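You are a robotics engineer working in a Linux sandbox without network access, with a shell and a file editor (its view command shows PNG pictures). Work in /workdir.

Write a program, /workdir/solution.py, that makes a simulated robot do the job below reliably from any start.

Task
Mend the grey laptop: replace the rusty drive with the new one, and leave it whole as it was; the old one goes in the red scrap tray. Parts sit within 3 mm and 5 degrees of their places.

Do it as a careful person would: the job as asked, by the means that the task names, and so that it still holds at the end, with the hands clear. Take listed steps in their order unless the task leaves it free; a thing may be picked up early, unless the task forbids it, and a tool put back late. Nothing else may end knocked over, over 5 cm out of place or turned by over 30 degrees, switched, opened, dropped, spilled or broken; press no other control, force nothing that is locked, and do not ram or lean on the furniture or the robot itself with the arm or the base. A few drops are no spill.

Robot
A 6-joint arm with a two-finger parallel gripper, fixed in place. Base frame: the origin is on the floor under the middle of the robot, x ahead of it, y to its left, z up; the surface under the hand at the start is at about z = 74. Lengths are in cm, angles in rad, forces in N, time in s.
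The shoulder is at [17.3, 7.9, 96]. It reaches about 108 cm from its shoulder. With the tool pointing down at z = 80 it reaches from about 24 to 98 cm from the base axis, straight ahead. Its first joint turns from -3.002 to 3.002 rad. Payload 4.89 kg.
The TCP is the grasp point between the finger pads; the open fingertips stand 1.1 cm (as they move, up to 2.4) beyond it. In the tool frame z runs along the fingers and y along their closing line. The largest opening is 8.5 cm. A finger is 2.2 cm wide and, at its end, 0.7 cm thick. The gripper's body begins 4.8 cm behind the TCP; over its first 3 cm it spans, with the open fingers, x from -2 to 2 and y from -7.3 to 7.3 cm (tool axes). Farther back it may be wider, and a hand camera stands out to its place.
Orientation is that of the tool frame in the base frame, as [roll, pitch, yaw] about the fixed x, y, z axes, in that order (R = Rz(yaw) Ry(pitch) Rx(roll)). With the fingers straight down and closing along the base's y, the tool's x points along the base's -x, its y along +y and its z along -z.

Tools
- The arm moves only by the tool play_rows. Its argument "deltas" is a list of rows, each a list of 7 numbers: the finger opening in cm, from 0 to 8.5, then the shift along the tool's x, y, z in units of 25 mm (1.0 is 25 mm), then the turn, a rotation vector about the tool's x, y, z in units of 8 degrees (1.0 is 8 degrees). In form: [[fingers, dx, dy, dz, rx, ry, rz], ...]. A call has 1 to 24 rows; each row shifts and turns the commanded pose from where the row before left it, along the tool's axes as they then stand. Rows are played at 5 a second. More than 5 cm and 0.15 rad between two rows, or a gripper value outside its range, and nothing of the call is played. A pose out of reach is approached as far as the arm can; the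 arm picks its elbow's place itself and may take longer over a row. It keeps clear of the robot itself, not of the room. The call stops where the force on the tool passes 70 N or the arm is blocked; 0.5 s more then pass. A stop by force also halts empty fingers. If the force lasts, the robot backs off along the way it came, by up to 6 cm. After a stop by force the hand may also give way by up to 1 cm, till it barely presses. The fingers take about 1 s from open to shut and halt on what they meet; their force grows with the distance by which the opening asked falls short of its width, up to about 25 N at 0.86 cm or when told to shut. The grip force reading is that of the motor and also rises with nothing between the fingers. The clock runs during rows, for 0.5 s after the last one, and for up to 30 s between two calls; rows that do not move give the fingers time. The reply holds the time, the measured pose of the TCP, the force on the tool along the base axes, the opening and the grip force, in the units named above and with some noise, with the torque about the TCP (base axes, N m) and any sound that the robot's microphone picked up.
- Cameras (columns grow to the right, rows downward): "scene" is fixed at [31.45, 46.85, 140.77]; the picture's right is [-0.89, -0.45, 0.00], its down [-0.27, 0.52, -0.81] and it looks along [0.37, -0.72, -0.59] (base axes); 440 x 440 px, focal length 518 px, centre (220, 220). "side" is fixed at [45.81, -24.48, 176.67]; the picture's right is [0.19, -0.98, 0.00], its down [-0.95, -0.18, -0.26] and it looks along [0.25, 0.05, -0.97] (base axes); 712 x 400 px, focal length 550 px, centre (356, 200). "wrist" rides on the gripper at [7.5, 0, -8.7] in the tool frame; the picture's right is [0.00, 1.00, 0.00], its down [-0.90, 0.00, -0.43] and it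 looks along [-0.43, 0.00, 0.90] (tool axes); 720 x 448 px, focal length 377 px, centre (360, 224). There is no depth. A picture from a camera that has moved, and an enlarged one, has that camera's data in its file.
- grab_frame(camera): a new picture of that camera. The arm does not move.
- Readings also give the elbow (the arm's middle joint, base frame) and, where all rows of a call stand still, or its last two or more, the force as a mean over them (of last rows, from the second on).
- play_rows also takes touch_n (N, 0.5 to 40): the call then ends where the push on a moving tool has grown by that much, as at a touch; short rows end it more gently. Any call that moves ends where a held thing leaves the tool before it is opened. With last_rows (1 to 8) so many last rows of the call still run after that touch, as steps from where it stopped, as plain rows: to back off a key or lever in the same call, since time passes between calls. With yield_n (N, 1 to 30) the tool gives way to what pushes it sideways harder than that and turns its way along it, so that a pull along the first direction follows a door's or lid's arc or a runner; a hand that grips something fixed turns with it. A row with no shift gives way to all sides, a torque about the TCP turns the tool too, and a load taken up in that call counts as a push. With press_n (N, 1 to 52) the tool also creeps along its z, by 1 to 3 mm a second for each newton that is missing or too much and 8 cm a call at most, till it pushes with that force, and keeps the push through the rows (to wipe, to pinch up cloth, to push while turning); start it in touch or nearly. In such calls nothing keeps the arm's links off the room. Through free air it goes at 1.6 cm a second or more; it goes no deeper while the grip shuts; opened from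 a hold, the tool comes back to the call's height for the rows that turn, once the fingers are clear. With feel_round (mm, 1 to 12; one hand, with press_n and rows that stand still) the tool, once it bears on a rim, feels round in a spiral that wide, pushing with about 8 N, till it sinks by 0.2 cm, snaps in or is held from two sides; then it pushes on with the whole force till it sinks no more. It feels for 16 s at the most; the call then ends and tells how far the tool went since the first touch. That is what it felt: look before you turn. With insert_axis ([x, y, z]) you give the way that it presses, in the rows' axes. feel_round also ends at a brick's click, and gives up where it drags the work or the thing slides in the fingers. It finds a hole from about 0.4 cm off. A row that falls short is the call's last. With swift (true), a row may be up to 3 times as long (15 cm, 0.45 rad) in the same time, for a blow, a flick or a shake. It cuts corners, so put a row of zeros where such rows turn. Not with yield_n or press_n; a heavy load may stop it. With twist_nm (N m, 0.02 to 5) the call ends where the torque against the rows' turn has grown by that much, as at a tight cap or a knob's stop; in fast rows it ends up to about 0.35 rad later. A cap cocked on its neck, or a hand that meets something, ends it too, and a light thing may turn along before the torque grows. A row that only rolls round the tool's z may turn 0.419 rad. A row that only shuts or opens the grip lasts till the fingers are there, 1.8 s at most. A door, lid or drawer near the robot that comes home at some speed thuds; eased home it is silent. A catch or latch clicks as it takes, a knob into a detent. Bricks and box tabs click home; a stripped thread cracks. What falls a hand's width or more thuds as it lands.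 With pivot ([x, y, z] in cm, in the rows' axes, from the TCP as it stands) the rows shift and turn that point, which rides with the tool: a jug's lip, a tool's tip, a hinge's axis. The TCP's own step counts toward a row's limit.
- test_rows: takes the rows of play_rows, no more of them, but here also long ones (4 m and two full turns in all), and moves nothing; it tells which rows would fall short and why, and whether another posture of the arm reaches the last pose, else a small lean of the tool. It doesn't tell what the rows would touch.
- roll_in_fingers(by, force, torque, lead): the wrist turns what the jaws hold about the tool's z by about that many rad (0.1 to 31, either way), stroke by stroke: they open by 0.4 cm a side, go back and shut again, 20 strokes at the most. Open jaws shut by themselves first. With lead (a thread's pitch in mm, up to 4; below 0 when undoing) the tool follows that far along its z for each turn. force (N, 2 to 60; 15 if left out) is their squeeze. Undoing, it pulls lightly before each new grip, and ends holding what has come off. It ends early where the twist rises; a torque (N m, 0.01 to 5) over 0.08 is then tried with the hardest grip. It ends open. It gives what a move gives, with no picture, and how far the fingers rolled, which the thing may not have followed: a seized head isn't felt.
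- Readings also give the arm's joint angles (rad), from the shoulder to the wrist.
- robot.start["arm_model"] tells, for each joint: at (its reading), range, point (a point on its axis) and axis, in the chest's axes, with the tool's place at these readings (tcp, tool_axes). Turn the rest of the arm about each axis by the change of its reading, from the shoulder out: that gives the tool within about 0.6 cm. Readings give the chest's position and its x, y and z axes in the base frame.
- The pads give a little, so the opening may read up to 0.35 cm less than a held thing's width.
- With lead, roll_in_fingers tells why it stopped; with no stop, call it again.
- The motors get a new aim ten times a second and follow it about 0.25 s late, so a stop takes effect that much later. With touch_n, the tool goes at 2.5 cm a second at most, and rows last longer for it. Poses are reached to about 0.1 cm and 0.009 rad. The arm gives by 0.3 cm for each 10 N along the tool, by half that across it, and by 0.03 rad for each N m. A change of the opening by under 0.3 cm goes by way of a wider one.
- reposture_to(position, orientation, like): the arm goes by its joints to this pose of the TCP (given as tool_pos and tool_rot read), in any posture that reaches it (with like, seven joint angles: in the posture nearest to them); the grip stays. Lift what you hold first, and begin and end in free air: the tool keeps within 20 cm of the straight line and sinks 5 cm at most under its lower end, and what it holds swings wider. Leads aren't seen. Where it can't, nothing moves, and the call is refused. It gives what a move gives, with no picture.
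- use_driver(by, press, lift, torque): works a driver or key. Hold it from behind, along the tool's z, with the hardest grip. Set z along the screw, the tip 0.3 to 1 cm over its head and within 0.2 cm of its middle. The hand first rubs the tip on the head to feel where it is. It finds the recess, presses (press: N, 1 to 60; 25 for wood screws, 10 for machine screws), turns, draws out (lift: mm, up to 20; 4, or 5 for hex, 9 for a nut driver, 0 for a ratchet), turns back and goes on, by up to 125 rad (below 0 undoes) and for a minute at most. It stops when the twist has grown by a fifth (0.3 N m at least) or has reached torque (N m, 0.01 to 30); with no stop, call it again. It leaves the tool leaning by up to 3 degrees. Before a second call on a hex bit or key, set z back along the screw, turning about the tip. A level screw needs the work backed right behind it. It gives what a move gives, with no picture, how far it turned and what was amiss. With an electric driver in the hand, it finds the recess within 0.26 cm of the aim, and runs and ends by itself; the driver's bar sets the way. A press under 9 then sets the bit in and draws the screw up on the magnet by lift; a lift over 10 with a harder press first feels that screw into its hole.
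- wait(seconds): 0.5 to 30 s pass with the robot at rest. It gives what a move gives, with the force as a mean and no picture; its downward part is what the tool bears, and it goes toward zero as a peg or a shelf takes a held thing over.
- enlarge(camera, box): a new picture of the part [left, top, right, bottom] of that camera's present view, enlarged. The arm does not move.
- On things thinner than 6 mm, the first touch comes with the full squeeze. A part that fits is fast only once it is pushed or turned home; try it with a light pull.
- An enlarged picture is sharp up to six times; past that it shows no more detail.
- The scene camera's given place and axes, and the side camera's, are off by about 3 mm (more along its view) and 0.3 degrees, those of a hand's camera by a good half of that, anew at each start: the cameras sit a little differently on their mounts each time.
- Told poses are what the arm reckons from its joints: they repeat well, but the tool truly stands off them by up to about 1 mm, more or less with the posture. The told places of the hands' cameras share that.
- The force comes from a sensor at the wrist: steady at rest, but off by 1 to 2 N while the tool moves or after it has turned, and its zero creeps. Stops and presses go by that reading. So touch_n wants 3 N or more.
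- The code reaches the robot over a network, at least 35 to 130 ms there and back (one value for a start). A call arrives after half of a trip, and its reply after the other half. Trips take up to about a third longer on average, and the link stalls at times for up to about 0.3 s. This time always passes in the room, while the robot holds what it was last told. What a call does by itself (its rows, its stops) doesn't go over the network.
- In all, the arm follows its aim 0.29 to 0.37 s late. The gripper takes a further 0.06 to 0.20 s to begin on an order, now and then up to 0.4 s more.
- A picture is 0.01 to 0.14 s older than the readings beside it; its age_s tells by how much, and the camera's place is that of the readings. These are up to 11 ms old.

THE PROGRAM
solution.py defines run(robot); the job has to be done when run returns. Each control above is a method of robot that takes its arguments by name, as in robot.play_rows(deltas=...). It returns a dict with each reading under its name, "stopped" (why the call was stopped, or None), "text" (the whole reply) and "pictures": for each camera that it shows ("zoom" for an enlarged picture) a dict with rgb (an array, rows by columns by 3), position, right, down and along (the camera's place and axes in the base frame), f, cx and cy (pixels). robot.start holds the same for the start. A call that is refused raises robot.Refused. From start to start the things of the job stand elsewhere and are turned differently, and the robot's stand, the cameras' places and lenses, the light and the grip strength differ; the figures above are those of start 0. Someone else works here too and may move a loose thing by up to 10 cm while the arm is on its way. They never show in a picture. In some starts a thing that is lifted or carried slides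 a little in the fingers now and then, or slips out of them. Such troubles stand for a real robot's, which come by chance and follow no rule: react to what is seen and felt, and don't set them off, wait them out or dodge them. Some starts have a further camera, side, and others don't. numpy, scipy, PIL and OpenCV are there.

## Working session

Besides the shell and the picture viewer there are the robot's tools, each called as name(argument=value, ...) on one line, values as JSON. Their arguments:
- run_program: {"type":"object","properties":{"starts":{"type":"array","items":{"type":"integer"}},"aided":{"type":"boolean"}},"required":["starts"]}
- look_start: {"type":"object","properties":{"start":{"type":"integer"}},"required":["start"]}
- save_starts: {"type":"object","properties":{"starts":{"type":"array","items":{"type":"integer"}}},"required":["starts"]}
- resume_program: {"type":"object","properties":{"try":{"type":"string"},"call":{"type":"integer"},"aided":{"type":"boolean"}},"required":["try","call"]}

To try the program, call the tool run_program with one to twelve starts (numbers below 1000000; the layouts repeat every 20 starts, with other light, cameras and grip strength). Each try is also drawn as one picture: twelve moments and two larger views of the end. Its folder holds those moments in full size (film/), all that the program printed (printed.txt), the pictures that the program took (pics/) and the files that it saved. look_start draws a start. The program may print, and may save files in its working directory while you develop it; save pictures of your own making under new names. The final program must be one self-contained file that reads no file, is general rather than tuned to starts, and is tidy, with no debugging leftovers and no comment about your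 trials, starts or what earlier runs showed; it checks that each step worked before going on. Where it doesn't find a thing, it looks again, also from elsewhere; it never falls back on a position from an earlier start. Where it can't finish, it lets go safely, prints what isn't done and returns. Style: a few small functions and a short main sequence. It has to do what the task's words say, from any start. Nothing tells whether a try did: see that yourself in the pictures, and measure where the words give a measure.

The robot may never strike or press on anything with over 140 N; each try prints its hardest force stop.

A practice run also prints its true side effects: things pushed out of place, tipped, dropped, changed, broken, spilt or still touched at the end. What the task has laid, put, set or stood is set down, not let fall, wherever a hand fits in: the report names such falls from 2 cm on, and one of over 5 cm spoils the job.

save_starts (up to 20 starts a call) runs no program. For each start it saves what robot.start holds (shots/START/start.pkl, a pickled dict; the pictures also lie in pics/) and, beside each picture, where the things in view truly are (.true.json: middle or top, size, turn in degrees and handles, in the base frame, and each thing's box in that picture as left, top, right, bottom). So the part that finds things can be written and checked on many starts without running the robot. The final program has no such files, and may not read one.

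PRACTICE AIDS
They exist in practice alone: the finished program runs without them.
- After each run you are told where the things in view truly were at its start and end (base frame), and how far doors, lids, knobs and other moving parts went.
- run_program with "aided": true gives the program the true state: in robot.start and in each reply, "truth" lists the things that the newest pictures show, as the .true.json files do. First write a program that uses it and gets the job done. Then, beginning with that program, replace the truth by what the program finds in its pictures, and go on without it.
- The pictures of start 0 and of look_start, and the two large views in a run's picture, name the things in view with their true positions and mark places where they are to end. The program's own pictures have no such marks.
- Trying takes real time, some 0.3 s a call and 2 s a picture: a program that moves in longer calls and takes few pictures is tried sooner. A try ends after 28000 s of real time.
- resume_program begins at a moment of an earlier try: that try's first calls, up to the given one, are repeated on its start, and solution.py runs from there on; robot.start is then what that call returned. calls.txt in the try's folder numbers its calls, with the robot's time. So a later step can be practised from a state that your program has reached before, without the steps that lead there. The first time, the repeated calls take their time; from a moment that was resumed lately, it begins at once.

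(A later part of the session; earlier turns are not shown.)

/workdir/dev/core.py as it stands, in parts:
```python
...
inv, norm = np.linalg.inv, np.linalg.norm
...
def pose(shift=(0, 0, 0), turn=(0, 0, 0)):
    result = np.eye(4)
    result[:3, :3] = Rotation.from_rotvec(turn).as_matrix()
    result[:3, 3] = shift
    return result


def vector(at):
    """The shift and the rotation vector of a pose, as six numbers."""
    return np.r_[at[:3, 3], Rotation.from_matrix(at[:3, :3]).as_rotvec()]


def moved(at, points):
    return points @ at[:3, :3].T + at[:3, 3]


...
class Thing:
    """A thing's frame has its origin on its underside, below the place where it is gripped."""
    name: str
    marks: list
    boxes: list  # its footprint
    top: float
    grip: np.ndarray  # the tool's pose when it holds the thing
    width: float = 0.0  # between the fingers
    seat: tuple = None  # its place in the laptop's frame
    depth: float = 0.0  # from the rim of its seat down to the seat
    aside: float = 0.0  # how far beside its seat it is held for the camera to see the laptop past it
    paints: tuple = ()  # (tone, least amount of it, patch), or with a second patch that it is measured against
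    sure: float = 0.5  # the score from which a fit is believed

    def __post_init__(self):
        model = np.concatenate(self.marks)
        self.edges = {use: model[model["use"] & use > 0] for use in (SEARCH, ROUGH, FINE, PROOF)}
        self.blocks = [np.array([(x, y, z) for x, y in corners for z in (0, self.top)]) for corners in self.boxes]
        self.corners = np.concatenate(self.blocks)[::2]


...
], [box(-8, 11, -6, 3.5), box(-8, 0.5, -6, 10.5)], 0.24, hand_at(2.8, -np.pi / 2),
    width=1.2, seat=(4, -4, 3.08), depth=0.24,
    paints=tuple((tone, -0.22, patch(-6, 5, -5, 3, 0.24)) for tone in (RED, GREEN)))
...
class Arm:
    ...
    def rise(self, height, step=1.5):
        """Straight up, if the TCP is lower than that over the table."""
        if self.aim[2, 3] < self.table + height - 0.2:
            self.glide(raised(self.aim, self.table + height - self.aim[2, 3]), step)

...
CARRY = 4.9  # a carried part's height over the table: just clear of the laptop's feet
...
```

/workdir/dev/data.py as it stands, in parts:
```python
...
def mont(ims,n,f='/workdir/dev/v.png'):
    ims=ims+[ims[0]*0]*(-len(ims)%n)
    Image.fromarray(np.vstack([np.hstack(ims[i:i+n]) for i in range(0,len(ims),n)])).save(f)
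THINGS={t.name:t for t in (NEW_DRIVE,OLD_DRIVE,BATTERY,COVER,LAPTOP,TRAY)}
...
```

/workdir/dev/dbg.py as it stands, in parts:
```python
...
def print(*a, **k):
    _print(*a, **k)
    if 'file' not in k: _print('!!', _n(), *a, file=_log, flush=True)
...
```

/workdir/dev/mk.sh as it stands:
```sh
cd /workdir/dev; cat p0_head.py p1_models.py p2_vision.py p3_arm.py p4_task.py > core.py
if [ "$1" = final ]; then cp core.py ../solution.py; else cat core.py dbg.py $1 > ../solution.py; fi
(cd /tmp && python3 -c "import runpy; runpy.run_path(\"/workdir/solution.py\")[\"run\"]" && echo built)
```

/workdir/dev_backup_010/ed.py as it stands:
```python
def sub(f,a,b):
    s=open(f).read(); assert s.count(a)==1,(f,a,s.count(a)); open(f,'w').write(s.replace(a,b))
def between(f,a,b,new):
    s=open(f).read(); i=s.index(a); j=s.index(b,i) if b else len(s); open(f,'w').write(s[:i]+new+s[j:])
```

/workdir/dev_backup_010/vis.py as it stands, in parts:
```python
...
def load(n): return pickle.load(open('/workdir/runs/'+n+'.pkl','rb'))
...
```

run_program(starts=[54310,54311,54312,54313,54314,54315,54316,54317,54318,54319])

```text
start 54310: the program ran to its end; ended at 273 s after 160 calls; force stops 0; side effects: none; picture: runs/023_start54310/film.png
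truly, at the start (base frame, cm): grey laptop middle [76.8, -10.3, 76.1], turned -96.0 degrees; new drive middle [70.6, -41.8, 74.9], turned -90.0 degrees; grey bay cover middle [74.3, -15.5, 77.6], turned -96.0 degrees; slim battery middle [85.1, -11.2, 77.3], turned -96.0 degrees; rusty drive middle [70.4, -18.4, 76.1], turned -96.0 degrees; scrap top [77.3, 21.0, 74.4], turned -90.0 degrees; small memory module middle [80.9, -11.0, 75.6], turned -96.0 degrees
truly, at the end (base frame, cm): grey laptop middle [76.7, -10.3, 76.1], turned -97.0 degrees; new drive middle [70.4, -18.4, 76.1], turned -96.0 degrees; grey bay cover middle [74.3, -15.5, 77.6], turned -97.0 degrees; slim battery middle [85.1, -11.2, 77.3], turned -97.0 degrees; rusty drive middle [77.4, 21.0, 75.3], turned -90.0 degrees; scrap top [77.3, 21.0, 74.4], turned -90.0 degrees; small memory module middle [80.9, -11.0, 75.6], turned -97.0 degrees; small memory module middle [77.5, -10.6, 75.6], turned -97.0 degrees; leaflet middle [108.3, -18.3, 87.3], turned -83.0 degrees; red scrap tray middle [77.3, 21.0, 75.1], turned -90.0 degrees
The laptop is mended and the rusty drive is in the scrap tray.

start 54311: the program ran to its end; ended at 296 s after 163 calls; force stops 0; side effects: none; picture: runs/023_start54311/film.png
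truly, at the start (base frame, cm): grey laptop middle [70.0, -12.7, 76.1], turned -79.0 degrees; new drive middle [63.6, -43.6, 74.9], turned 81.0 degrees; grey bay cover middle [69.2, -18.5, 77.6], turned -79.0 degrees; slim battery middle [78.2, -11.1, 77.3], turned -79.0 degrees; rusty drive middle [66.4, -22.3, 76.1], turned -79.0 degrees; scrap top [77.3, 16.0, 74.4], turned -90.0 degrees; red scrap tray middle [77.3, 16.0, 75.1], turned -90.0 degrees
truly, at the end (base frame, cm): grey laptop middle [69.9, -12.7, 76.1], turned -79.0 degrees; new drive middle [66.3, -22.3, 76.1], turned -79.0 degrees; grey bay cover middle [69.2, -18.4, 77.6], turned -79.0 degrees; slim battery middle [78.2, -11.1, 77.3], turned -79.0 degrees; rusty drive middle [77.3, 16.0, 75.3], turned -90.0 degrees; scrap top [77.3, 16.0, 74.4], turned -90.0 degrees; small memory module middle [74.2, -12.2, 75.6], turned -79.0 degrees; small memory module middle [70.8, -12.8, 75.6], turned -79.0 degrees; leaflet middle [102.6, -19.4, 87.3], turned -109.0 degrees; red scrap tray middle [77.3, 16.0, 75.1], turned -90.0 degrees
The laptop is mended and the rusty drive is in the scrap tray.

start 54312: the program ran to its end; ended at 310 s after 172 calls; force stops 0; side effects: none; picture: runs/023_start54312/film.png
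truly, at the start (base frame, cm): grey laptop middle [80.8, -11.7, 76.1], turned -86.0 degrees; new drive middle [69.2, -41.4, 74.9], turned 117.0 degrees; grey bay cover middle [79.4, -17.3, 77.6], turned -86.0 degrees; slim battery middle [89.2, -11.1, 77.3], turned -86.0 degrees; rusty drive middle [76.1, -20.8, 76.1], turned -86.0 degrees; scrap top [77.3, 16.0, 74.4], turned -90.0 degrees
truly, at the end (base frame, cm): grey laptop middle [80.8, -11.7, 76.1], turned -86.0 degrees; new drive middle [76.0, -20.8, 76.1], turned -86.0 degrees; grey bay cover middle [79.3, -17.3, 77.6], turned -86.0 degrees; slim battery middle [89.2, -11.1, 77.3], turned -86.0 degrees; rusty drive middle [77.3, 16.1, 75.3], turned -90.0 degrees; scrap top [77.3, 16.0, 74.4], turned -90.0 degrees; small memory module middle [85.0, -11.6, 75.6], turned -86.0 degrees; small memory module middle [81.6, -11.9, 75.6], turned -86.0 degrees; leaflet middle [110.7, -10.8, 87.3], turned -85.0 degrees; red scrap tray middle [77.3, 16.0, 75.1], turned -90.0 degrees
Trying again, as the new drive slipped out of the fingers.
The laptop is mended and the rusty drive is in the scrap tray.

start 54313: the program ran to its end; ended at 360 s after 212 calls; force stops 0; side effects: none; picture: runs/023_start54313/film.png
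truly, at the start (base frame, cm): grey laptop middle [71.2, -23.2, 76.1], turned -101.0 degrees; new drive middle [69.3, -53.7, 74.9], turned 145.0 degrees; grey bay cover middle [68.4, -28.3, 77.6], turned -101.0 degrees; slim battery middle [79.4, -24.7, 77.3], turned -101.0 degrees; rusty drive middle [64.3, -30.8, 76.1], turned -101.0 degrees; scrap top [72.3, 6.0, 74.4], turned -90.0 degrees; red scrap tray middle [72.3, 6.0, 75.1], turned -90.0 degrees; small memory module middle [75.3, -24.2, 75.6], turned -101.0 degrees
truly, at the end (base frame, cm): grey laptop middle [76.5, -42.7, 76.1], turned -98.0 degrees; new drive middle [70.0, -50.7, 76.1], turned -98.0 degrees; grey bay cover middle [73.9, -47.9, 77.6], turned -98.0 degrees; slim battery middle [84.8, -43.9, 77.3], turned -98.0 degrees; rusty drive middle [72.3, 6.0, 75.3], turned -90.0 degrees; scrap top [72.3, 6.0, 74.4], turned -90.0 degrees; small memory module middle [80.7, -43.5, 75.6], turned -98.0 degrees; small memory module middle [77.3, -43.1, 75.6], turned -98.0 degrees; leaflet middle [103.9, -28.8, 87.3], turned -83.0 degrees
Trying again, as the rusty drive slipped out of the fingers.
The laptop is mended and the rusty drive is in the scrap tray.

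start 54314: the program ran to its end; ended at 329 s after 192 calls; force stops 0; side effects: none; picture: runs/023_start54314/film.png
truly, at the start (base frame, cm): grey laptop middle [72.1, -18.1, 76.1], turned -99.0 degrees; new drive middle [69.6, -43.6, 74.9], turned 154.0 degrees; grey bay cover middle [69.4, -23.2, 77.6], turned -99.0 degrees; slim battery middle [80.4, -19.4, 77.3], turned -99.0 degrees; rusty drive middle [65.4, -26.0, 76.1], turned -99.0 degrees; scrap top [77.3, 11.0, 74.4], turned -90.0 degrees
truly, at the end (base frame, cm): grey laptop middle [72.0, -18.1, 76.1], turned -99.0 degrees; new drive middle [65.4, -25.9, 76.1], turned -99.0 degrees; grey bay cover middle [69.4, -23.2, 77.6], turned -99.0 degrees; slim battery middle [80.4, -19.4, 77.3], turned -99.0 degrees; rusty drive middle [77.4, 10.9, 75.3], turned -90.0 degrees; scrap top [77.3, 11.0, 74.4], turned -90.0 degrees; small memory module middle [76.2, -19.0, 75.6], turned -99.0 degrees; small memory module middle [72.8, -18.5, 75.6], turned -99.0 degrees; leaflet middle [109.6, -17.5, 87.3], turned -90.0 degrees; red scrap tray middle [77.3, 11.0, 75.1], turned -90.0 degrees
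Trying again, as the cover slipped out of the fingers.
Trying again, as the fingers missed the cover.
Trying again, as the battery slipped out of the fingers.
The laptop is mended and the rusty drive is in the scrap tray.

start 54315: the program ran to its end; ended at 305 s after 172 calls; force stops 0; side effects: none; picture: runs/023_start54315/film.png
truly, at the start (base frame, cm): grey laptop middle [66.9, -26.7, 76.1], turned -91.0 degrees; new drive middle [69.4, -56.6, 74.9], turned 147.0 degrees; grey bay cover middle [65.0, -32.2, 77.6], turned -91.0 degrees; slim battery middle [75.3, -26.9, 77.3], turned -91.0 degrees; rusty drive middle [61.4, -35.4, 76.1], turned -91.0 degrees; scrap top [67.3, 6.0, 74.4], turned -90.0 degrees
truly, at the end (base frame, cm): grey laptop middle [66.9, -26.7, 76.1], turned -91.0 degrees; new drive middle [61.3, -35.4, 76.1], turned -91.0 degrees; grey bay cover middle [64.9, -32.2, 77.6], turned -91.0 degrees; slim battery middle [75.3, -26.9, 77.3], turned -91.0 degrees; rusty drive middle [67.4, 6.1, 75.3], turned -90.0 degrees; scrap top [67.3, 6.0, 74.4], turned -90.0 degrees; small memory module middle [71.1, -27.0, 75.6], turned -91.0 degrees; small memory module middle [67.6, -27.0, 75.6], turned -91.0 degrees; leaflet middle [101.0, -18.0, 87.3], turned -103.0 degrees; red scrap tray middle [67.3, 6.0, 75.1], turned -90.0 degrees
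Trying again, as the battery slipped out of the fingers.
The laptop is mended and the rusty drive is in the scrap tray.

start 54316: the program ran to its end; ended at 270 s after 159 calls; force stops 0; side effects: none; picture: runs/023_start54316/film.png
truly, at the start (base frame, cm): grey laptop middle [84.2, -18.5, 76.1], turned -86.0 degrees; new drive middle [85.6, -51.6, 74.9], turned -124.0 degrees; grey bay cover middle [82.8, -24.1, 77.6], turned -86.0 degrees; slim battery middle [92.6, -17.9, 77.3], turned -86.0 degrees; rusty drive middle [79.6, -27.7, 76.1], turned -86.0 degrees; scrap top [77.3, 11.0, 74.4], turned -90.0 degrees
truly, at the end (base frame, cm): grey laptop middle [84.2, -18.5, 76.1], turned -86.0 degrees; new drive middle [79.5, -27.7, 76.1], turned -86.0 degrees; grey bay cover middle [82.8, -24.1, 77.6], turned -86.0 degrees; slim battery middle [92.6, -17.9, 77.3], turned -86.0 degrees; rusty drive middle [77.4, 11.0, 75.3], turned -90.0 degrees; scrap top [77.3, 11.0, 74.4], turned -90.0 degrees; small memory module middle [88.5, -18.4, 75.6], turned -86.0 degrees; small memory module middle [85.0, -18.7, 75.6], turned -86.0 degrees; leaflet middle [116.6, -13.2, 87.3], turned -89.0 degrees; red scrap tray middle [77.3, 11.0, 75.1], turned -90.0 degrees
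The laptop is mended and the rusty drive is in the scrap tray.

start 54317: the program ran to its end; ended at 326 s after 181 calls; force stops 0; side effects: none; picture: runs/023_start54317/film.png
truly, at the start (base frame, cm): grey laptop middle [83.2, -24.3, 76.1], turned -82.0 degrees; new drive middle [73.4, -50.7, 74.9], turned 51.0 degrees; grey bay cover middle [82.1, -30.0, 77.6], turned -82.0 degrees; slim battery middle [91.5, -23.1, 77.3], turned -82.0 degrees; rusty drive middle [79.1, -33.7, 76.1], turned -82.0 degrees; scrap top [77.3, 6.0, 74.4], turned -90.0 degrees; red scrap tray middle [77.3, 6.0, 75.1], turned -90.0 degrees
truly, at the end (base frame, cm): grey laptop middle [83.2, -24.2, 76.1], turned -82.0 degrees; new drive middle [79.1, -33.7, 76.1], turned -82.0 degrees; grey bay cover middle [82.1, -30.0, 77.6], turned -82.0 degrees; slim battery middle [91.5, -23.1, 77.3], turned -82.0 degrees; rusty drive middle [77.5, 6.0, 75.3], turned -90.0 degrees; scrap top [77.3, 6.0, 74.4], turned -90.0 degrees; small memory module middle [87.4, -23.9, 75.6], turned -82.0 degrees; small memory module middle [84.0, -24.4, 75.6], turned -82.0 degrees; leaflet middle [112.5, -20.0, 87.3], turned -93.0 degrees; red scrap tray middle [77.3, 6.0, 75.1], turned -90.0 degrees
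Trying again, as the fingers missed the cover.
Trying again, as the cover slipped out of the fingers.
The laptop is mended and the rusty drive is in the scrap tray.

start 54318: the program ran to its end; ended at 321 s after 178 calls; force stops 0; side effects: none; picture: runs/023_start54318/film.png
truly, at the start (base frame, cm): grey laptop middle [64.5, -32.9, 76.1], turned -85.0 degrees; new drive middle [66.1, -63.6, 74.9], turned -169.0 degrees; grey bay cover middle [63.2, -38.5, 77.6], turned -85.0 degrees; slim battery middle [72.9, -32.2, 77.3], turned -85.0 degrees; rusty drive middle [59.9, -42.1, 76.1], turned -85.0 degrees; scrap top [67.3, 1.0, 74.4], turned -90.0 degrees
truly, at the end (base frame, cm): grey laptop middle [64.5, -32.9, 76.1], turned -85.0 degrees; new drive middle [59.9, -42.1, 76.1], turned -85.0 degrees; grey bay cover middle [63.2, -38.5, 77.6], turned -85.0 degrees; slim battery middle [72.9, -32.2, 77.3], turned -85.0 degrees; rusty drive middle [67.4, 1.1, 75.3], turned -90.0 degrees; scrap top [67.3, 1.0, 74.4], turned -90.0 degrees; small memory module middle [68.8, -32.8, 75.6], turned -85.0 degrees; small memory module middle [65.3, -33.1, 75.6], turned -85.0 degrees; leaflet middle [90.2, -26.4, 87.3], turned -93.0 degrees; red scrap tray middle [67.3, 1.0, 75.1], turned -90.0 degrees
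Trying again, as the battery slipped out of the fingers.
Trying again, as the battery slipped out of the fingers.
The laptop is mended and the rusty drive is in the scrap tray.

start 54319: the program ran to its end; ended at 299 s after 178 calls; force stops 0; side effects: none; picture: runs/023_start54319/film.png
truly, at the start (base frame, cm): grey laptop middle [71.4, -14.0, 76.1], turned -88.0 degrees; new drive middle [66.5, -42.0, 74.9], turned -155.0 degrees; grey bay cover middle [69.7, -19.5, 77.6], turned -88.0 degrees; slim battery middle [79.7, -13.8, 77.3], turned -88.0 degrees; rusty drive middle [66.2, -22.9, 76.1], turned -88.0 degrees; scrap top [72.3, 16.0, 74.4], turned -90.0 degrees; red scrap tray middle [72.3, 16.0, 75.1], turned -90.0 degrees; small memory module middle [72.2, -14.2, 75.6], turned -88.0 degrees; small memory module middle [75.6, -14.1, 75.6], turned -88.0 degrees
truly, at the end (base frame, cm): grey laptop middle [71.3, -14.0, 76.1], turned -89.0 degrees; new drive middle [66.2, -22.9, 76.1], turned -89.0 degrees; grey bay cover middle [69.6, -19.5, 77.6], turned -89.0 degrees; slim battery middle [79.8, -13.7, 77.3], turned -89.0 degrees; rusty drive middle [72.5, 16.0, 75.3], turned -90.0 degrees; scrap top [72.3, 16.0, 74.4], turned -90.0 degrees; small memory module middle [75.6, -14.1, 75.6], turned -89.0 degrees; small memory module middle [72.1, -14.2, 75.6], turned -89.0 degrees; leaflet middle [106.8, -17.4, 87.3], turned -90.0 degrees; red scrap tray middle [72.3, 16.0, 75.1], turned -90.0 degrees
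Trying again, as the fingers missed the cover.
The laptop is mended and the rusty drive is in the scrap tray.
```

View /workdir/runs/023_start54313/film.png

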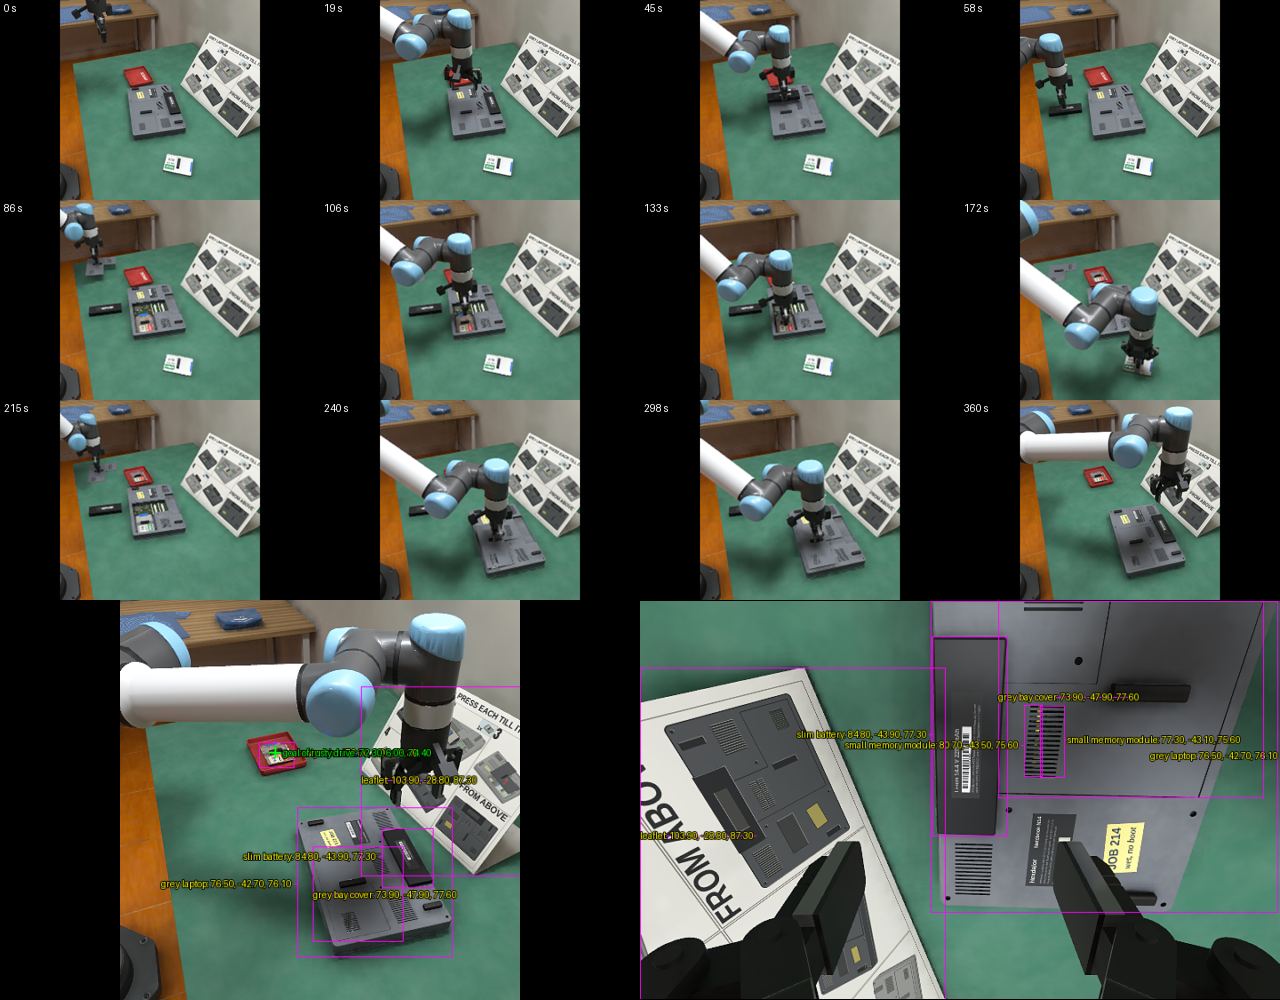

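```bash
cd /workdir/runs/023_start54313; ls film; ls pics | grep png | tr '\n' ' '; echo; awk '{printf "%s:%s%s ",$1,$2,($4=="grab_frame"?"G":"")}' calls.txt; cat /workdir/dev/data.py; cat /workdir/dev/lg.sh
```

```text
00_0s.png
01_19s.png
02_45s.png
03_58s.png
04_86s.png
05_106s.png
06_133s.png
07_172s.png
08_215s.png
09_240s.png
10_298s.png
11_360s.png
000_scene.png 000_side.png 000_wrist.png 001_scene.png 003_wrist.png 006_wrist.png 008_wrist.png 011_wrist.png 013_wrist.png 014_scene.png 016_wrist.png 019_wrist.png 021_wrist.png 029_wrist.png 034_wrist.png 041_scene.png 044_wrist.png 047_wrist.png 049_wrist.png 057_wrist.png 060_wrist.png 069_wrist.png 070_scene.png 072_wrist.png 075_wrist.png 085_wrist.png 088_wrist.png 090_wrist.png 097_wrist.png 100_wrist.png 108_wrist.png 110_wrist.png 113_wrist.png 115_wrist.png 122_wrist.png 125_wrist.png 142_wrist.png 144_wrist.png 146_wrist.png 153_wrist.png 156_wrist.png 157_scene.png 160_wrist.png 174_wrist.png 199_wrist.png 222_wrist.png 225_wrist.png 227_wrist.png 233_wrist.png 238_wrist.png 247_wrist.png 
1:0.1G 2:4.9 3:5.1G 4:6.7 5:6.8G 6:10.2 7:10.3G 8:14.3 9:14.4G 10:18.3 11:18.4G 12:18.9G 13:22.4 14:22.5G 15:26.4 16:26.6G 17:30.3 18:30.4G 19:32.5 20:36.0 21:37.9 22:40.0 23:41.5 24:41.7G 25:45.5 26:48.1 27:49.4 28:49.5G 29:52.5 30:54.7 31:56.2 32:57.9 33:58.2G 34:59.7 35:62.6 36:62.7G 37:66.9 38:67.0G 39:69.9 40:70.1G 41:72.2 42:75.7 43:77.2 44:79.3 45:80.6 46:80.8G 47:85.9 48:86.0G 49:89.0 50:91.2 51:92.5 52:94.2 53:95.7 54:99.2 55:99.3G 56:99.8G 57:102.7 58:102.8G 59:106.0 60:106.2G 61:108.3 62:111.8 63:113.2 64:115.7 65:116.8 66:118.5 67:121.6 68:121.7G 69:125.0 70:125.1G 71:127.1 72:127.2G 73:129.3 74:132.8 75:134.2 76:136.5 77:138.4 78:138.5G 79:142.8 80:143.0G 81:146.1 82:148.4 83:149.7 84:151.4 85:152.9 86:154.2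 87:154.3G 88:157.8 89:157.9G 90:162.5 91:162.6G 92:164.5 93:164.6G 94:166.7 95:170.2 96:171.7 97:174.0 98:176.3 99:176.4G 100:180.8 101:180.9G 102:183.1 103:184.4 104:185.7 105:187.1 106:188.4 107:189.7 108:191.0 109:194.4 110:196.1 111:197.4 112:198.6 113:200.3 114:201.6 115:202.9 116:203.0G 117:205.5 118:205.6G 119:209.4 120:209.6G 121:211.7 122:215.2 123:216.7 124:219.0 125:221.3 126:221.4G 127:226.6 128:226.7G 129:227.4G 130:229.7 131:232.6 132:232.8G 133:234.9 134:236.2 135:237.5 136:238.8 137:240.2 138:241.5 139:242.8 140:244.1 141:245.4 142:247.7 143:249.4 144:250.7 145:250.8G 146:252.9 147:254.2 148:255.6 149:256.9 150:258.1 151:259.4 152:260.7 153:262.0 154:263.3 155:264.6 156:265.9 157:267.2 158:268.5 159:271.2 160:272.9 161:274.8 162:276.3 163:277.8 164:279.1 165:281.0 166:282.3 167:282.4G 168:284.5 169:286.0 170:287.2 171:288.5 172:289.8 173:291.2 174:292.5 175:293.8 176:295.1 177:296.4 178:297.7 179:299.0 180:300.3 181:301.7 182:303.0 183:305.2 184:307.1 185:308.4 186:310.1 187:312.0 188:313.3 189:313.4G 190:315.7 191:315.9G 192:319.3 193:319.4G 194:321.6 195:325.1 196:327.0 197:329.1 198:331.4 199:331.5G 200:333.5 201:337.2 202:341.7 203:341.8G 204:345.8 205:348.9 206:351.2 207:352.5 208:353.8 209:355.6 210:356.9 211:357.1G 212:360.0 from core import *
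import pickle,re
from PIL import Image
def loadpic(n,gap,mount=np.eye(4)):
    d=pickle.load(open('/workdir/runs/'+n+'.pkl','rb'))
    P=Picture(d,mount); P.name=n
    P.tool=pose(d['tool_pos'],Rotation.from_euler('xyz',d['tool_rot']).as_rotvec())
    for s in finger_shapes(gap): P.hide(moved(P.tool,s))
    P.truth={t['name']:t for t in d['truth']}
    return P
def shade(P):
    im=np.clip(P.rgb-12,0,255); im=255*(im/255)**0.7
    e=cv2.morphologyEx(P.clear,cv2.MORPH_GRADIENT,np.ones((2,2)))>0
    im[e]=(255,128,0); return im.astype(np.uint8)
def mont(ims,n,f='/workdir/dev/v.png'):
    ims=ims+[ims[0]*0]*(-len(ims)%n)
    Image.fromarray(np.vstack([np.hstack(ims[i:i+n]) for i in range(0,len(ims),n)])).save(f)
THINGS={t.name:t for t in (NEW_DRIVE,OLD_DRIVE,BATTERY,COVER,LAPTOP,TRAY)}
_C={}
def shots(run):
    if run not in _C: _C[run]=pickle.load(open(f'/workdir/runs/{run}/shots.pkl','rb'))
    return _C[run]
def shot(run,n):
    d=dict(shots(run)[n]); d['rgb']=cv2.imdecode(d['jpg'],1)[...,::-1]
    P=Picture(d,d['mount'] if d['cam']=='wrist' else np.eye(4)); P.d=d; P.tool=d['tool']; P.name=f'{run}#{n}'
    if d['cam']=='wrist':
        for s in finger_shapes(d['gap']): P.hide(moved(P.tool,s))
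    return P
def draw(P,items,text='',scale=1,crop=None):
    im=shade(P); o=np.zeros(2)
    if crop: im=im[crop[1]:crop[3],crop[0]:crop[2]]; o=np.array(crop[:2])
    im=np.ascontiguousarray(cv2.resize(im,None,fx=scale,fy=scale,interpolation=cv2.INTER_CUBIC))
    for th,at in items:
        m=th.edges[PROOF]
        pts,nrm,px,found,shown=match(m,at,P,1.0)
        for p,f in zip(P.project(moved(at,pts))[shown],found[shown]):
            cv2.circle(im,tuple(((p-o+0.5)*scale-0.5).round().astype(int).tolist()),1,(0,255,0) if f else (255,0,255),-1)
    cv2.putText(im,P.name+' '+text,(5,15),0,0.5,(255,255,0),1)
    if not crop and scale==1: im=np.pad(im,((0,448-im.shape[0]),(0,720-im.shape[1]),(0,0)))
    return im
for d in "$@"; do echo "== $d"; cut -c1-150 /workdir/runs/$d/log.txt | sed 's/stopped in row/st/; s/the force on the tool chang\?//'; done
```

```bash
cd /workdir/dev; python3 - <<'E'
from data import *
import json
ims=[]
for n in ['146_wrist','153_wrist','156_wrist','157_scene','160_wrist','174_wrist']:
    f='/workdir/runs/023_start54313/pics/'+n
    im=np.array(Image.open(f+'.png').convert('RGB')); im=np.ascontiguousarray(np.pad(im,((0,448-im.shape[0]),(0,720-im.shape[1]),(0,0))))
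    cv2.putText(im,n,(5,15),0,0.5,(255,255,0),1); ims.append(im)
    print(n,open(f+'.json').read().replace('\n','').replace(' ','')[:400])
mont(ims,2)
E
```

```text
146_wrist {"position":[45.39,22.63,91.57],"right":[0.1752,0.9846,0.0013],"down":[0.8893,-0.1588,0.4287],"along":[0.4223,-0.0739,-0.9034],"f":377.3,"cx":360.0,"cy":224.0,"age_s":0.023}
153_wrist {"position":[45.43,22.69,90.39],"right":[0.1753,0.9846,0.0014],"down":[0.8894,-0.1589,0.4286],"along":[0.4223,-0.0739,-0.9034],"f":377.3,"cx":360.0,"cy":224.0,"age_s":0.031}
156_wrist {"position":[59.0,-24.59,90.39],"right":[0.1629,0.9866,0.0109],"down":[0.8916,-0.1519,0.4266],"along":[0.4226,-0.0598,-0.9044],"f":377.3,"cx":360.0,"cy":224.0,"age_s":0.039}
157_scene {"position":[46.89,-92.57,141.51],"right":[0.9296,-0.3685,0.0],"down":[-0.2378,-0.6,-0.7639],"along":[0.2815,0.7101,-0.6454],"f":466.5,"cx":220.0,"cy":220.0,"age_s":0.024}
160_wrist {"position":[65.73,-45.44,91.66],"right":[0.121,0.9926,0.0069],"down":[0.9438,-0.1172,0.3092],"along":[0.3079,-0.0308,-0.951],"f":377.3,"cx":360.0,"cy":224.0,"age_s":0.033}
174_wrist {"position":[63.93,-44.29,90.97],"right":[0.1392,0.9902,-0.0145],"down":[0.8799,-0.1169,0.4604],"along":[0.4542,-0.0768,-0.8875],"f":377.3,"cx":360.0,"cy":224.0,"age_s":0.027}
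```

View /workdir/dev/v.png

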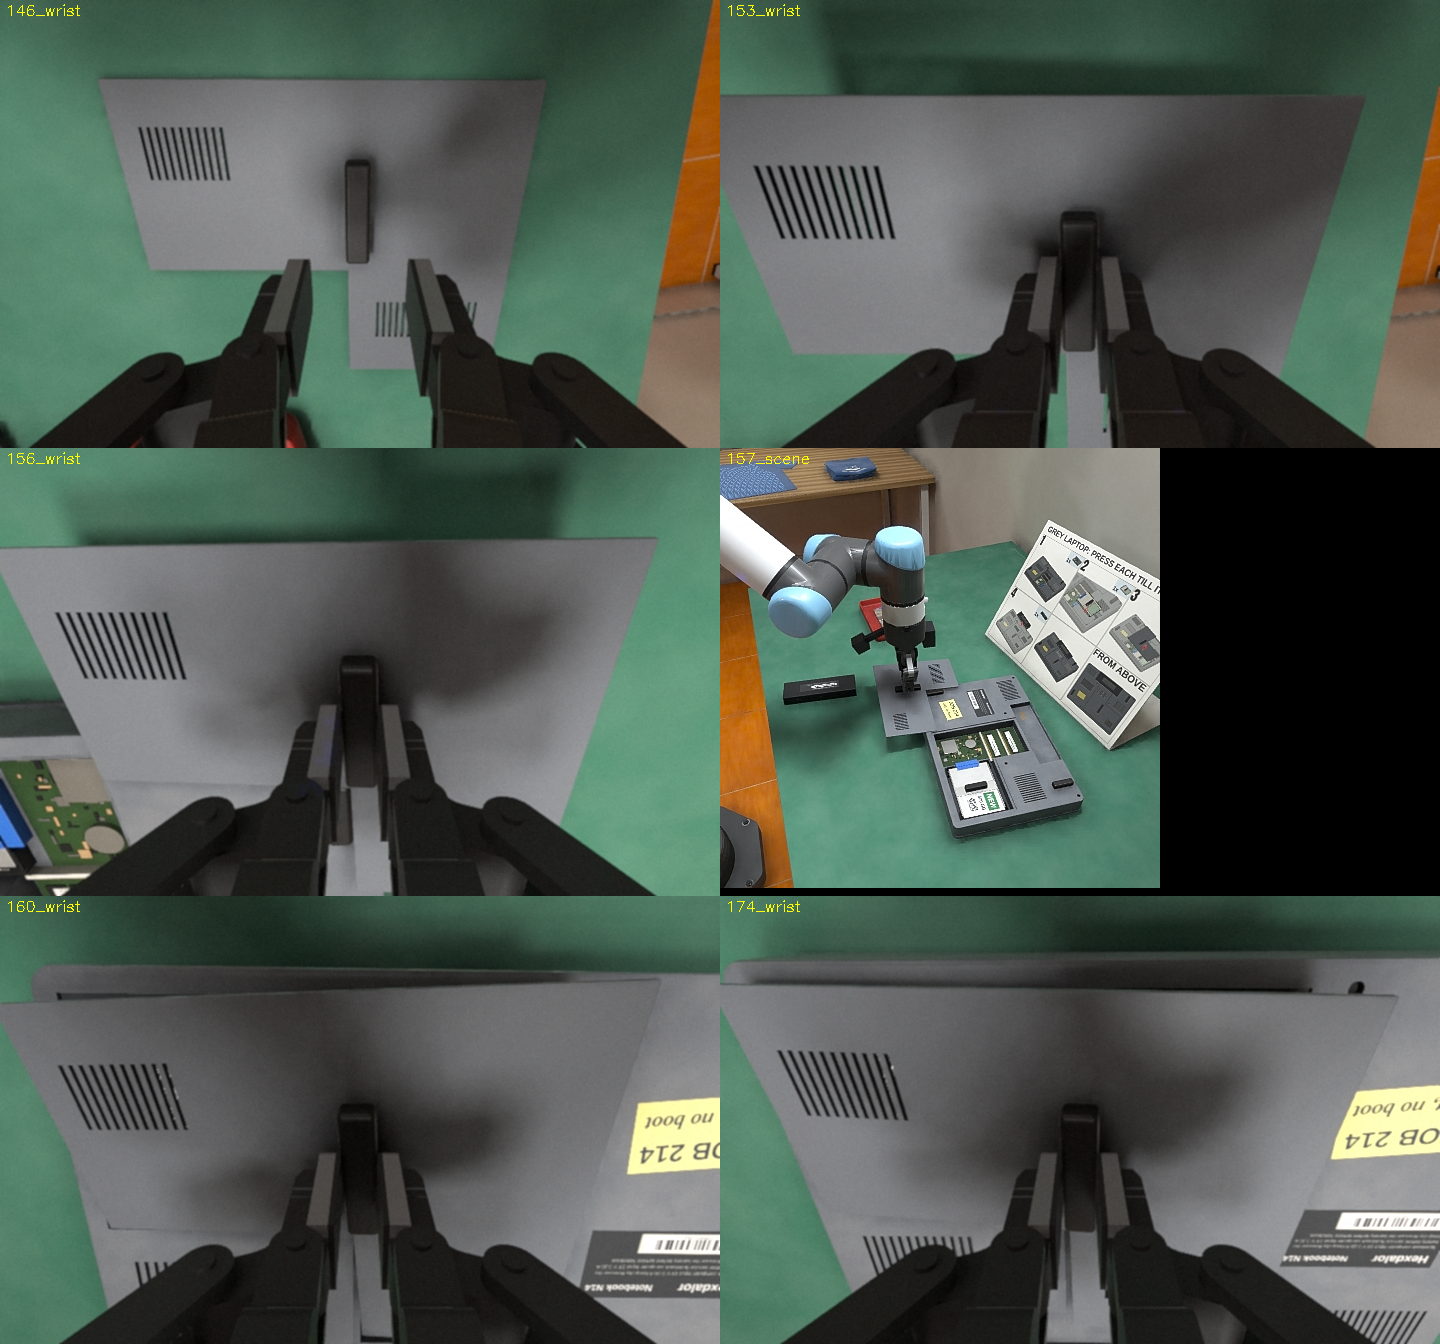

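```bash
cd /workdir/dev; cat > t16.py <<'E'
from data import *
import glob,collections,sys
G=collections.defaultdict(list); N=collections.Counter()
for d in sorted(sum([glob.glob('/workdir/runs/'+a+'_*') for a in sys.argv[1:]],[])):
    prev=None
    for l in open(d+'/log.txt'):
        if ' pick ' in l: prev=None
        m=re.search(r'#(\d+) t\d+ held (\D+?) +((?:\s*-?\d+\.\d){6}) (\d\.\d\d)$',l)
        if not m: continue
        v=np.array(re.findall(r'-?\d+\.\d',m[3]),float)/[10,10,10,1e3,1e3,1e3]; T=pose(v[:3],v[3:]); th=THINGS[m[2]]
        if prev is not None:
            D=inv(prev)@T; sag=-moved(D,th.corners)[:,2].min(); N[th.name]+=1
            if sag>0.15: G[th.name].append((round(sag,2),d.split('/')[-1],m[1],(vector(D)*[10,10,10,1e3,1e3,1e3]).round(0).tolist(),m[4]))
        prev=T
for k,v in G.items():
    print(k,N[k])
    for r in sorted(v,reverse=True)[:10]: print('  ',*r)
E
python3 t16.py 008 009 010 011 014 020 021
```

```text
rusty drive 86
   0.63 008_start2 100 [-0.0, 1.0, -5.0, 32.0, 10.0, -0.0] 0.70
   0.61 020_start123 79 [0.0, 0.0, -5.0, 20.0, -4.0, -1.0] 0.85
   0.43 008_start2 108 [-1.0, 2.0, -3.0, 38.0, -0.0, -0.0] 0.78
   0.39 008_start2 121 [-1.0, 1.0, -3.0, 31.0, -2.0, 0.0] 0.76
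cover 131
   0.83 011_start42 42 [-0.0, -0.0, -5.0, -32.0, -0.0, -0.0] 0.93
   0.79 010_start31 59 [0.0, -0.0, -4.0, -35.0, -5.0, 1.0] 0.93
   0.78 014_start108 40 [-0.0, -0.0, -4.0, -39.0, -0.0, 2.0] 0.93
   0.75 011_start71 122 [0.0, -0.0, -3.0, -41.0, 5.0, -0.0] 0.72
   0.74 014_start110 42 [0.0, -0.0, -4.0, -36.0, 2.0, -1.0] 0.93
   0.74 014_start109 147 [0.0, -0.0, -4.0, -37.0, 2.0, -1.0] 0.66
   0.74 010_start31 137 [-0.0, -0.0, -3.0, -41.0, 6.0, 1.0] 0.72
   0.72 021_start7 260 [-0.0, -0.0, -4.0, -35.0, -1.0, 2.0] 0.71
   0.66 014_start107 40 [0.0, 0.0, -4.0, -29.0, -0.0, 3.0] 0.93
   0.6 020_start113 46 [-0.0, -0.0, -3.0, -30.0, -1.0, 0.0] 0.94
battery 190
   0.67 020_start119 26 [2.0, 0.0, -6.0, -1.0, 13.0, 4.0] 0.93
   0.56 020_start126 155 [0.0, -0.0, -5.0, -1.0, 6.0, -3.0] 0.96
   0.51 020_start113 26 [1.0, -1.0, -5.0, -0.0, 2.0, -0.0] 0.93
   0.48 014_start108 22 [-0.0, -1.0, -4.0, -1.0, 7.0, 1.0] 0.88
   0.46 010_start31 22 [-0.0, 0.0, -4.0, -3.0, 3.0, 1.0] 0.88
   0.41 020_start119 145 [-2.0, -1.0, -4.0, 0.0, -3.0, 1.0] 0.91
   0.39 011_start42 22 [-0.0, -0.0, -3.0, -6.0, 4.0, -2.0] 0.88
   0.39 010_start31 157 [-0.0, -0.0, -4.0, 1.0, 2.0, 0.0] 0.88
   0.29 008_start2 192 [-0.0, -0.0, -2.0, 10.0, 8.0, -0.0] 0.88
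new drive 77
   0.65 011_start71 97 [0.0, -2.0, -6.0, 16.0, 0.0, -1.0] 0.83
   0.62 014_start106 84 [0.0, -1.0, -5.0, -21.0, -0.0, 2.0] 0.89
   0.52 010_start28 79 [2.0, -1.0, -4.0, 15.0, 3.0, -2.0] 0.88
   0.51 008_start3 312 [2.0, 3.0, -4.0, 37.0, -2.0, -2.0] 0.80
   0.43 014_start104 86 [2.0, 1.0, -4.0, -17.0, 0.0, -0.0] 0.82
   0.43 008_start3 131 [-1.0, -0.0, -1.0, -77.0, 10.0, -1.0] 0.38
   0.37 020_start115 96 [-3.0, -1.0, -3.0, -22.0, 1.0, -0.0] 0.86
   0.27 014_start105 82 [-0.0, -2.0, -2.0, 6.0, -1.0, 1.0] 0.82
   0.17 008_start3 277 [-0.0, 4.0, 0.0, -36.0, 13.0, -2.0] 0.40
   0.16 008_start3 122 [-0.0, 6.0, 1.0, 24.0, 26.0, 3.0] 0.33
```

```bash
cd /workdir; python3 - <<'E'
import json,glob
f=sorted(glob.glob('shots/0/pics/*scene*.true.json'))[0]
d=json.load(open(f))
for t in (d if isinstance(d,list) else d.get('things',d)): print(str(t)[:220])
E
for d in runs/0{08,09,10,11,14,20}_*; do grep -A4 "^!!.*slipped" $d/log.txt | grep -E "^!!|see" | cut -c1-90 | awk -v d=$(basename $d) '/^!!/{n=0;next} n++==0{print d,$0}'; done; grep -n CARRY dev/p*.py dev/inj*.py dev/dbg.py
```

```text
{'name': 'grey laptop', 'centre': [63.4, -21.8, 76.1], 'size': [32.0, 22.2, 4.2], 'yaw': -99.0, 'tilt': 0, 'foot_top_z': [74.0, 78.2], 'box': [134, 199, 322, 344]}
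{'name': 'new drive', 'centre': [82.0, -41.7, 74.9], 'size': [10.0, 7.2, 1.8], 'yaw': -90.0, 'tilt': 0, 'foot_top_z': [74.0, 75.7], 'box': [174, 177, 221, 207]}
{'name': 'grey bay cover', 'centre': [60.8, -27.0, 77.6], 'size': [19.0, 16.5, 1.1], 'yaw': -99.0, 'tilt': 0, 'foot_top_z': [77.1, 78.2], 'box': [195, 218, 317, 288]}
{'name': 'slim battery', 'centre': [71.7, -23.1, 77.3], 'size': [14.8, 4.9, 2.1], 'yaw': -99.0, 'tilt': 0, 'foot_top_z': [76.2, 78.3], 'box': [163, 213, 229, 262]}
{'name': 'rusty drive', 'centre': [56.8, -29.7, 76.1], 'size': [10.0, 7.2, 1.8], 'yaw': -99.0, 'tilt': 0, 'foot_top_z': [75.2, 77.0]}
{'name': 'scrap', 'top': [72.3, 6.0, 74.4], 'size': [16.4, 12.4], 'yaw': -90.0}
{'name': 'small memory module', 'centre': [64.2, -22.2, 75.6], 'size': [6.8, 3.0, 0.3], 'yaw': -99.0, 'tilt': 0, 'foot_top_z': [75.4, 75.7]}
{'name': 'small memory module', 'centre': [67.6, -22.7, 75.6], 'size': [6.8, 3.0, 0.3], 'yaw': -99.0, 'tilt': 0, 'foot_top_z': [75.4, 75.7]}
008_start2    #70 t131 see scrap tray 0.93 [72.46 16.02 73.95] h90.1 t0.3
010_start31    #127 t245 see cover 0.96 [ 56.03 -53.18  74.  ] h-79.6 t0.1
011_start42    #64 t117 see scrap tray 0.93 [72.46 16.04 73.92] h-90.1 t0.1
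011_start42    #99 t176 see laptop 0.92 [ 63.16 -15.98  73.95] h-93.2 t0.2
011_start58    #79 t157 see scrap tray 0.93 [67.21  0.99 73.87] h-89.8 t0.2
011_start71    #63 t118 see scrap tray 0.93 [77.15 16.01 73.91] h-90.0 t0.1
014_start102    #108 t191 see laptop 0.98 [ 63.12 -15.92  74.06] h-93.3 t0.1
014_start102    #133 t234 see laptop 0.98 [ 63.11 -15.91  74.06] h-93.3 t0.2
014_start103    #184 t320 see laptop 0.98 [ 84.66 -23.25  73.88] h-102.4 t0.1
014_start104    #136 t235 see laptop 0.98 [ 58.35 -22.46  74.  ] h-99.1 t0.2
014_start107    #81 t151 see laptop 0.98 [64.37 -8.44 73.92] h-87.8 t0.1
014_start107    #151 t270 see laptop 0.72 [64.31 -8.4  73.92] h-88.0 t0.1
014_start108    #64 t113 see scrap tray 0.93 [67.37 11.12 73.94] h-90.1 t0.3
014_start108    #101 t179 see laptop 0.91 [ 57.29 -19.44  73.98] h-112.0 t0.1
020_start115    #65 t121 see scrap tray 0.94 [67.23  6.08 73.99] h-90.1 t0.0
020_start124    #116 t209 see laptop 0.96 [ 58.23 -22.39  73.91] h-98.7 t0.0
020_start126    #89 t160 see laptop 0.98 [ 66.04 -31.88  73.96] h-108.5 t0.0
dev/p4_task.py:3:CARRY = 4.9  # a carried part's height over the table: just clear of the laptop's feet
dev/p4_task.py:9:    return levelled(at, arm.table + CARRY) @ inv(arm.in_hand)
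dev/p4_task.py:31:    arm.rise(CARRY + arm.tool[2, 3] - lowest, step=0.6)
dev/p4_task.py:160:    arm.rise(max(CARRY, at[2, 3] - arm.table + 1.5) + part.grip[2, 3], step=0.6)
```

```bash
cd /workdir/dev; python3 - <<'E'
from ed import *
sub('p4_task.py',"CARRY = 4.9  # a carried part's height over the table: just clear of the laptop's feet\n","")
sub('p4_task.py',"arm.table + CARRY)","arm.table + arm.load.carry)")
sub('p4_task.py',"arm.rise(CARRY + arm.tool","arm.rise(arm.load.carry + arm.tool")
sub('p4_task.py',"max(CARRY, at","max(part.carry, at")
sub('p1_models.py',"    aside: float","    carry: float = 5.3  # carried this high over the table, it clears the laptop's feet even if it sags in the fingers\n    aside: float")
sub('p1_models.py',"seat=(4, -4, 3.08), depth=0.24,","seat=(4, -4, 3.08), depth=0.24, carry=6.1,")
E
bash mk.sh; awk 'length>120' core.py
```

```text
built
```

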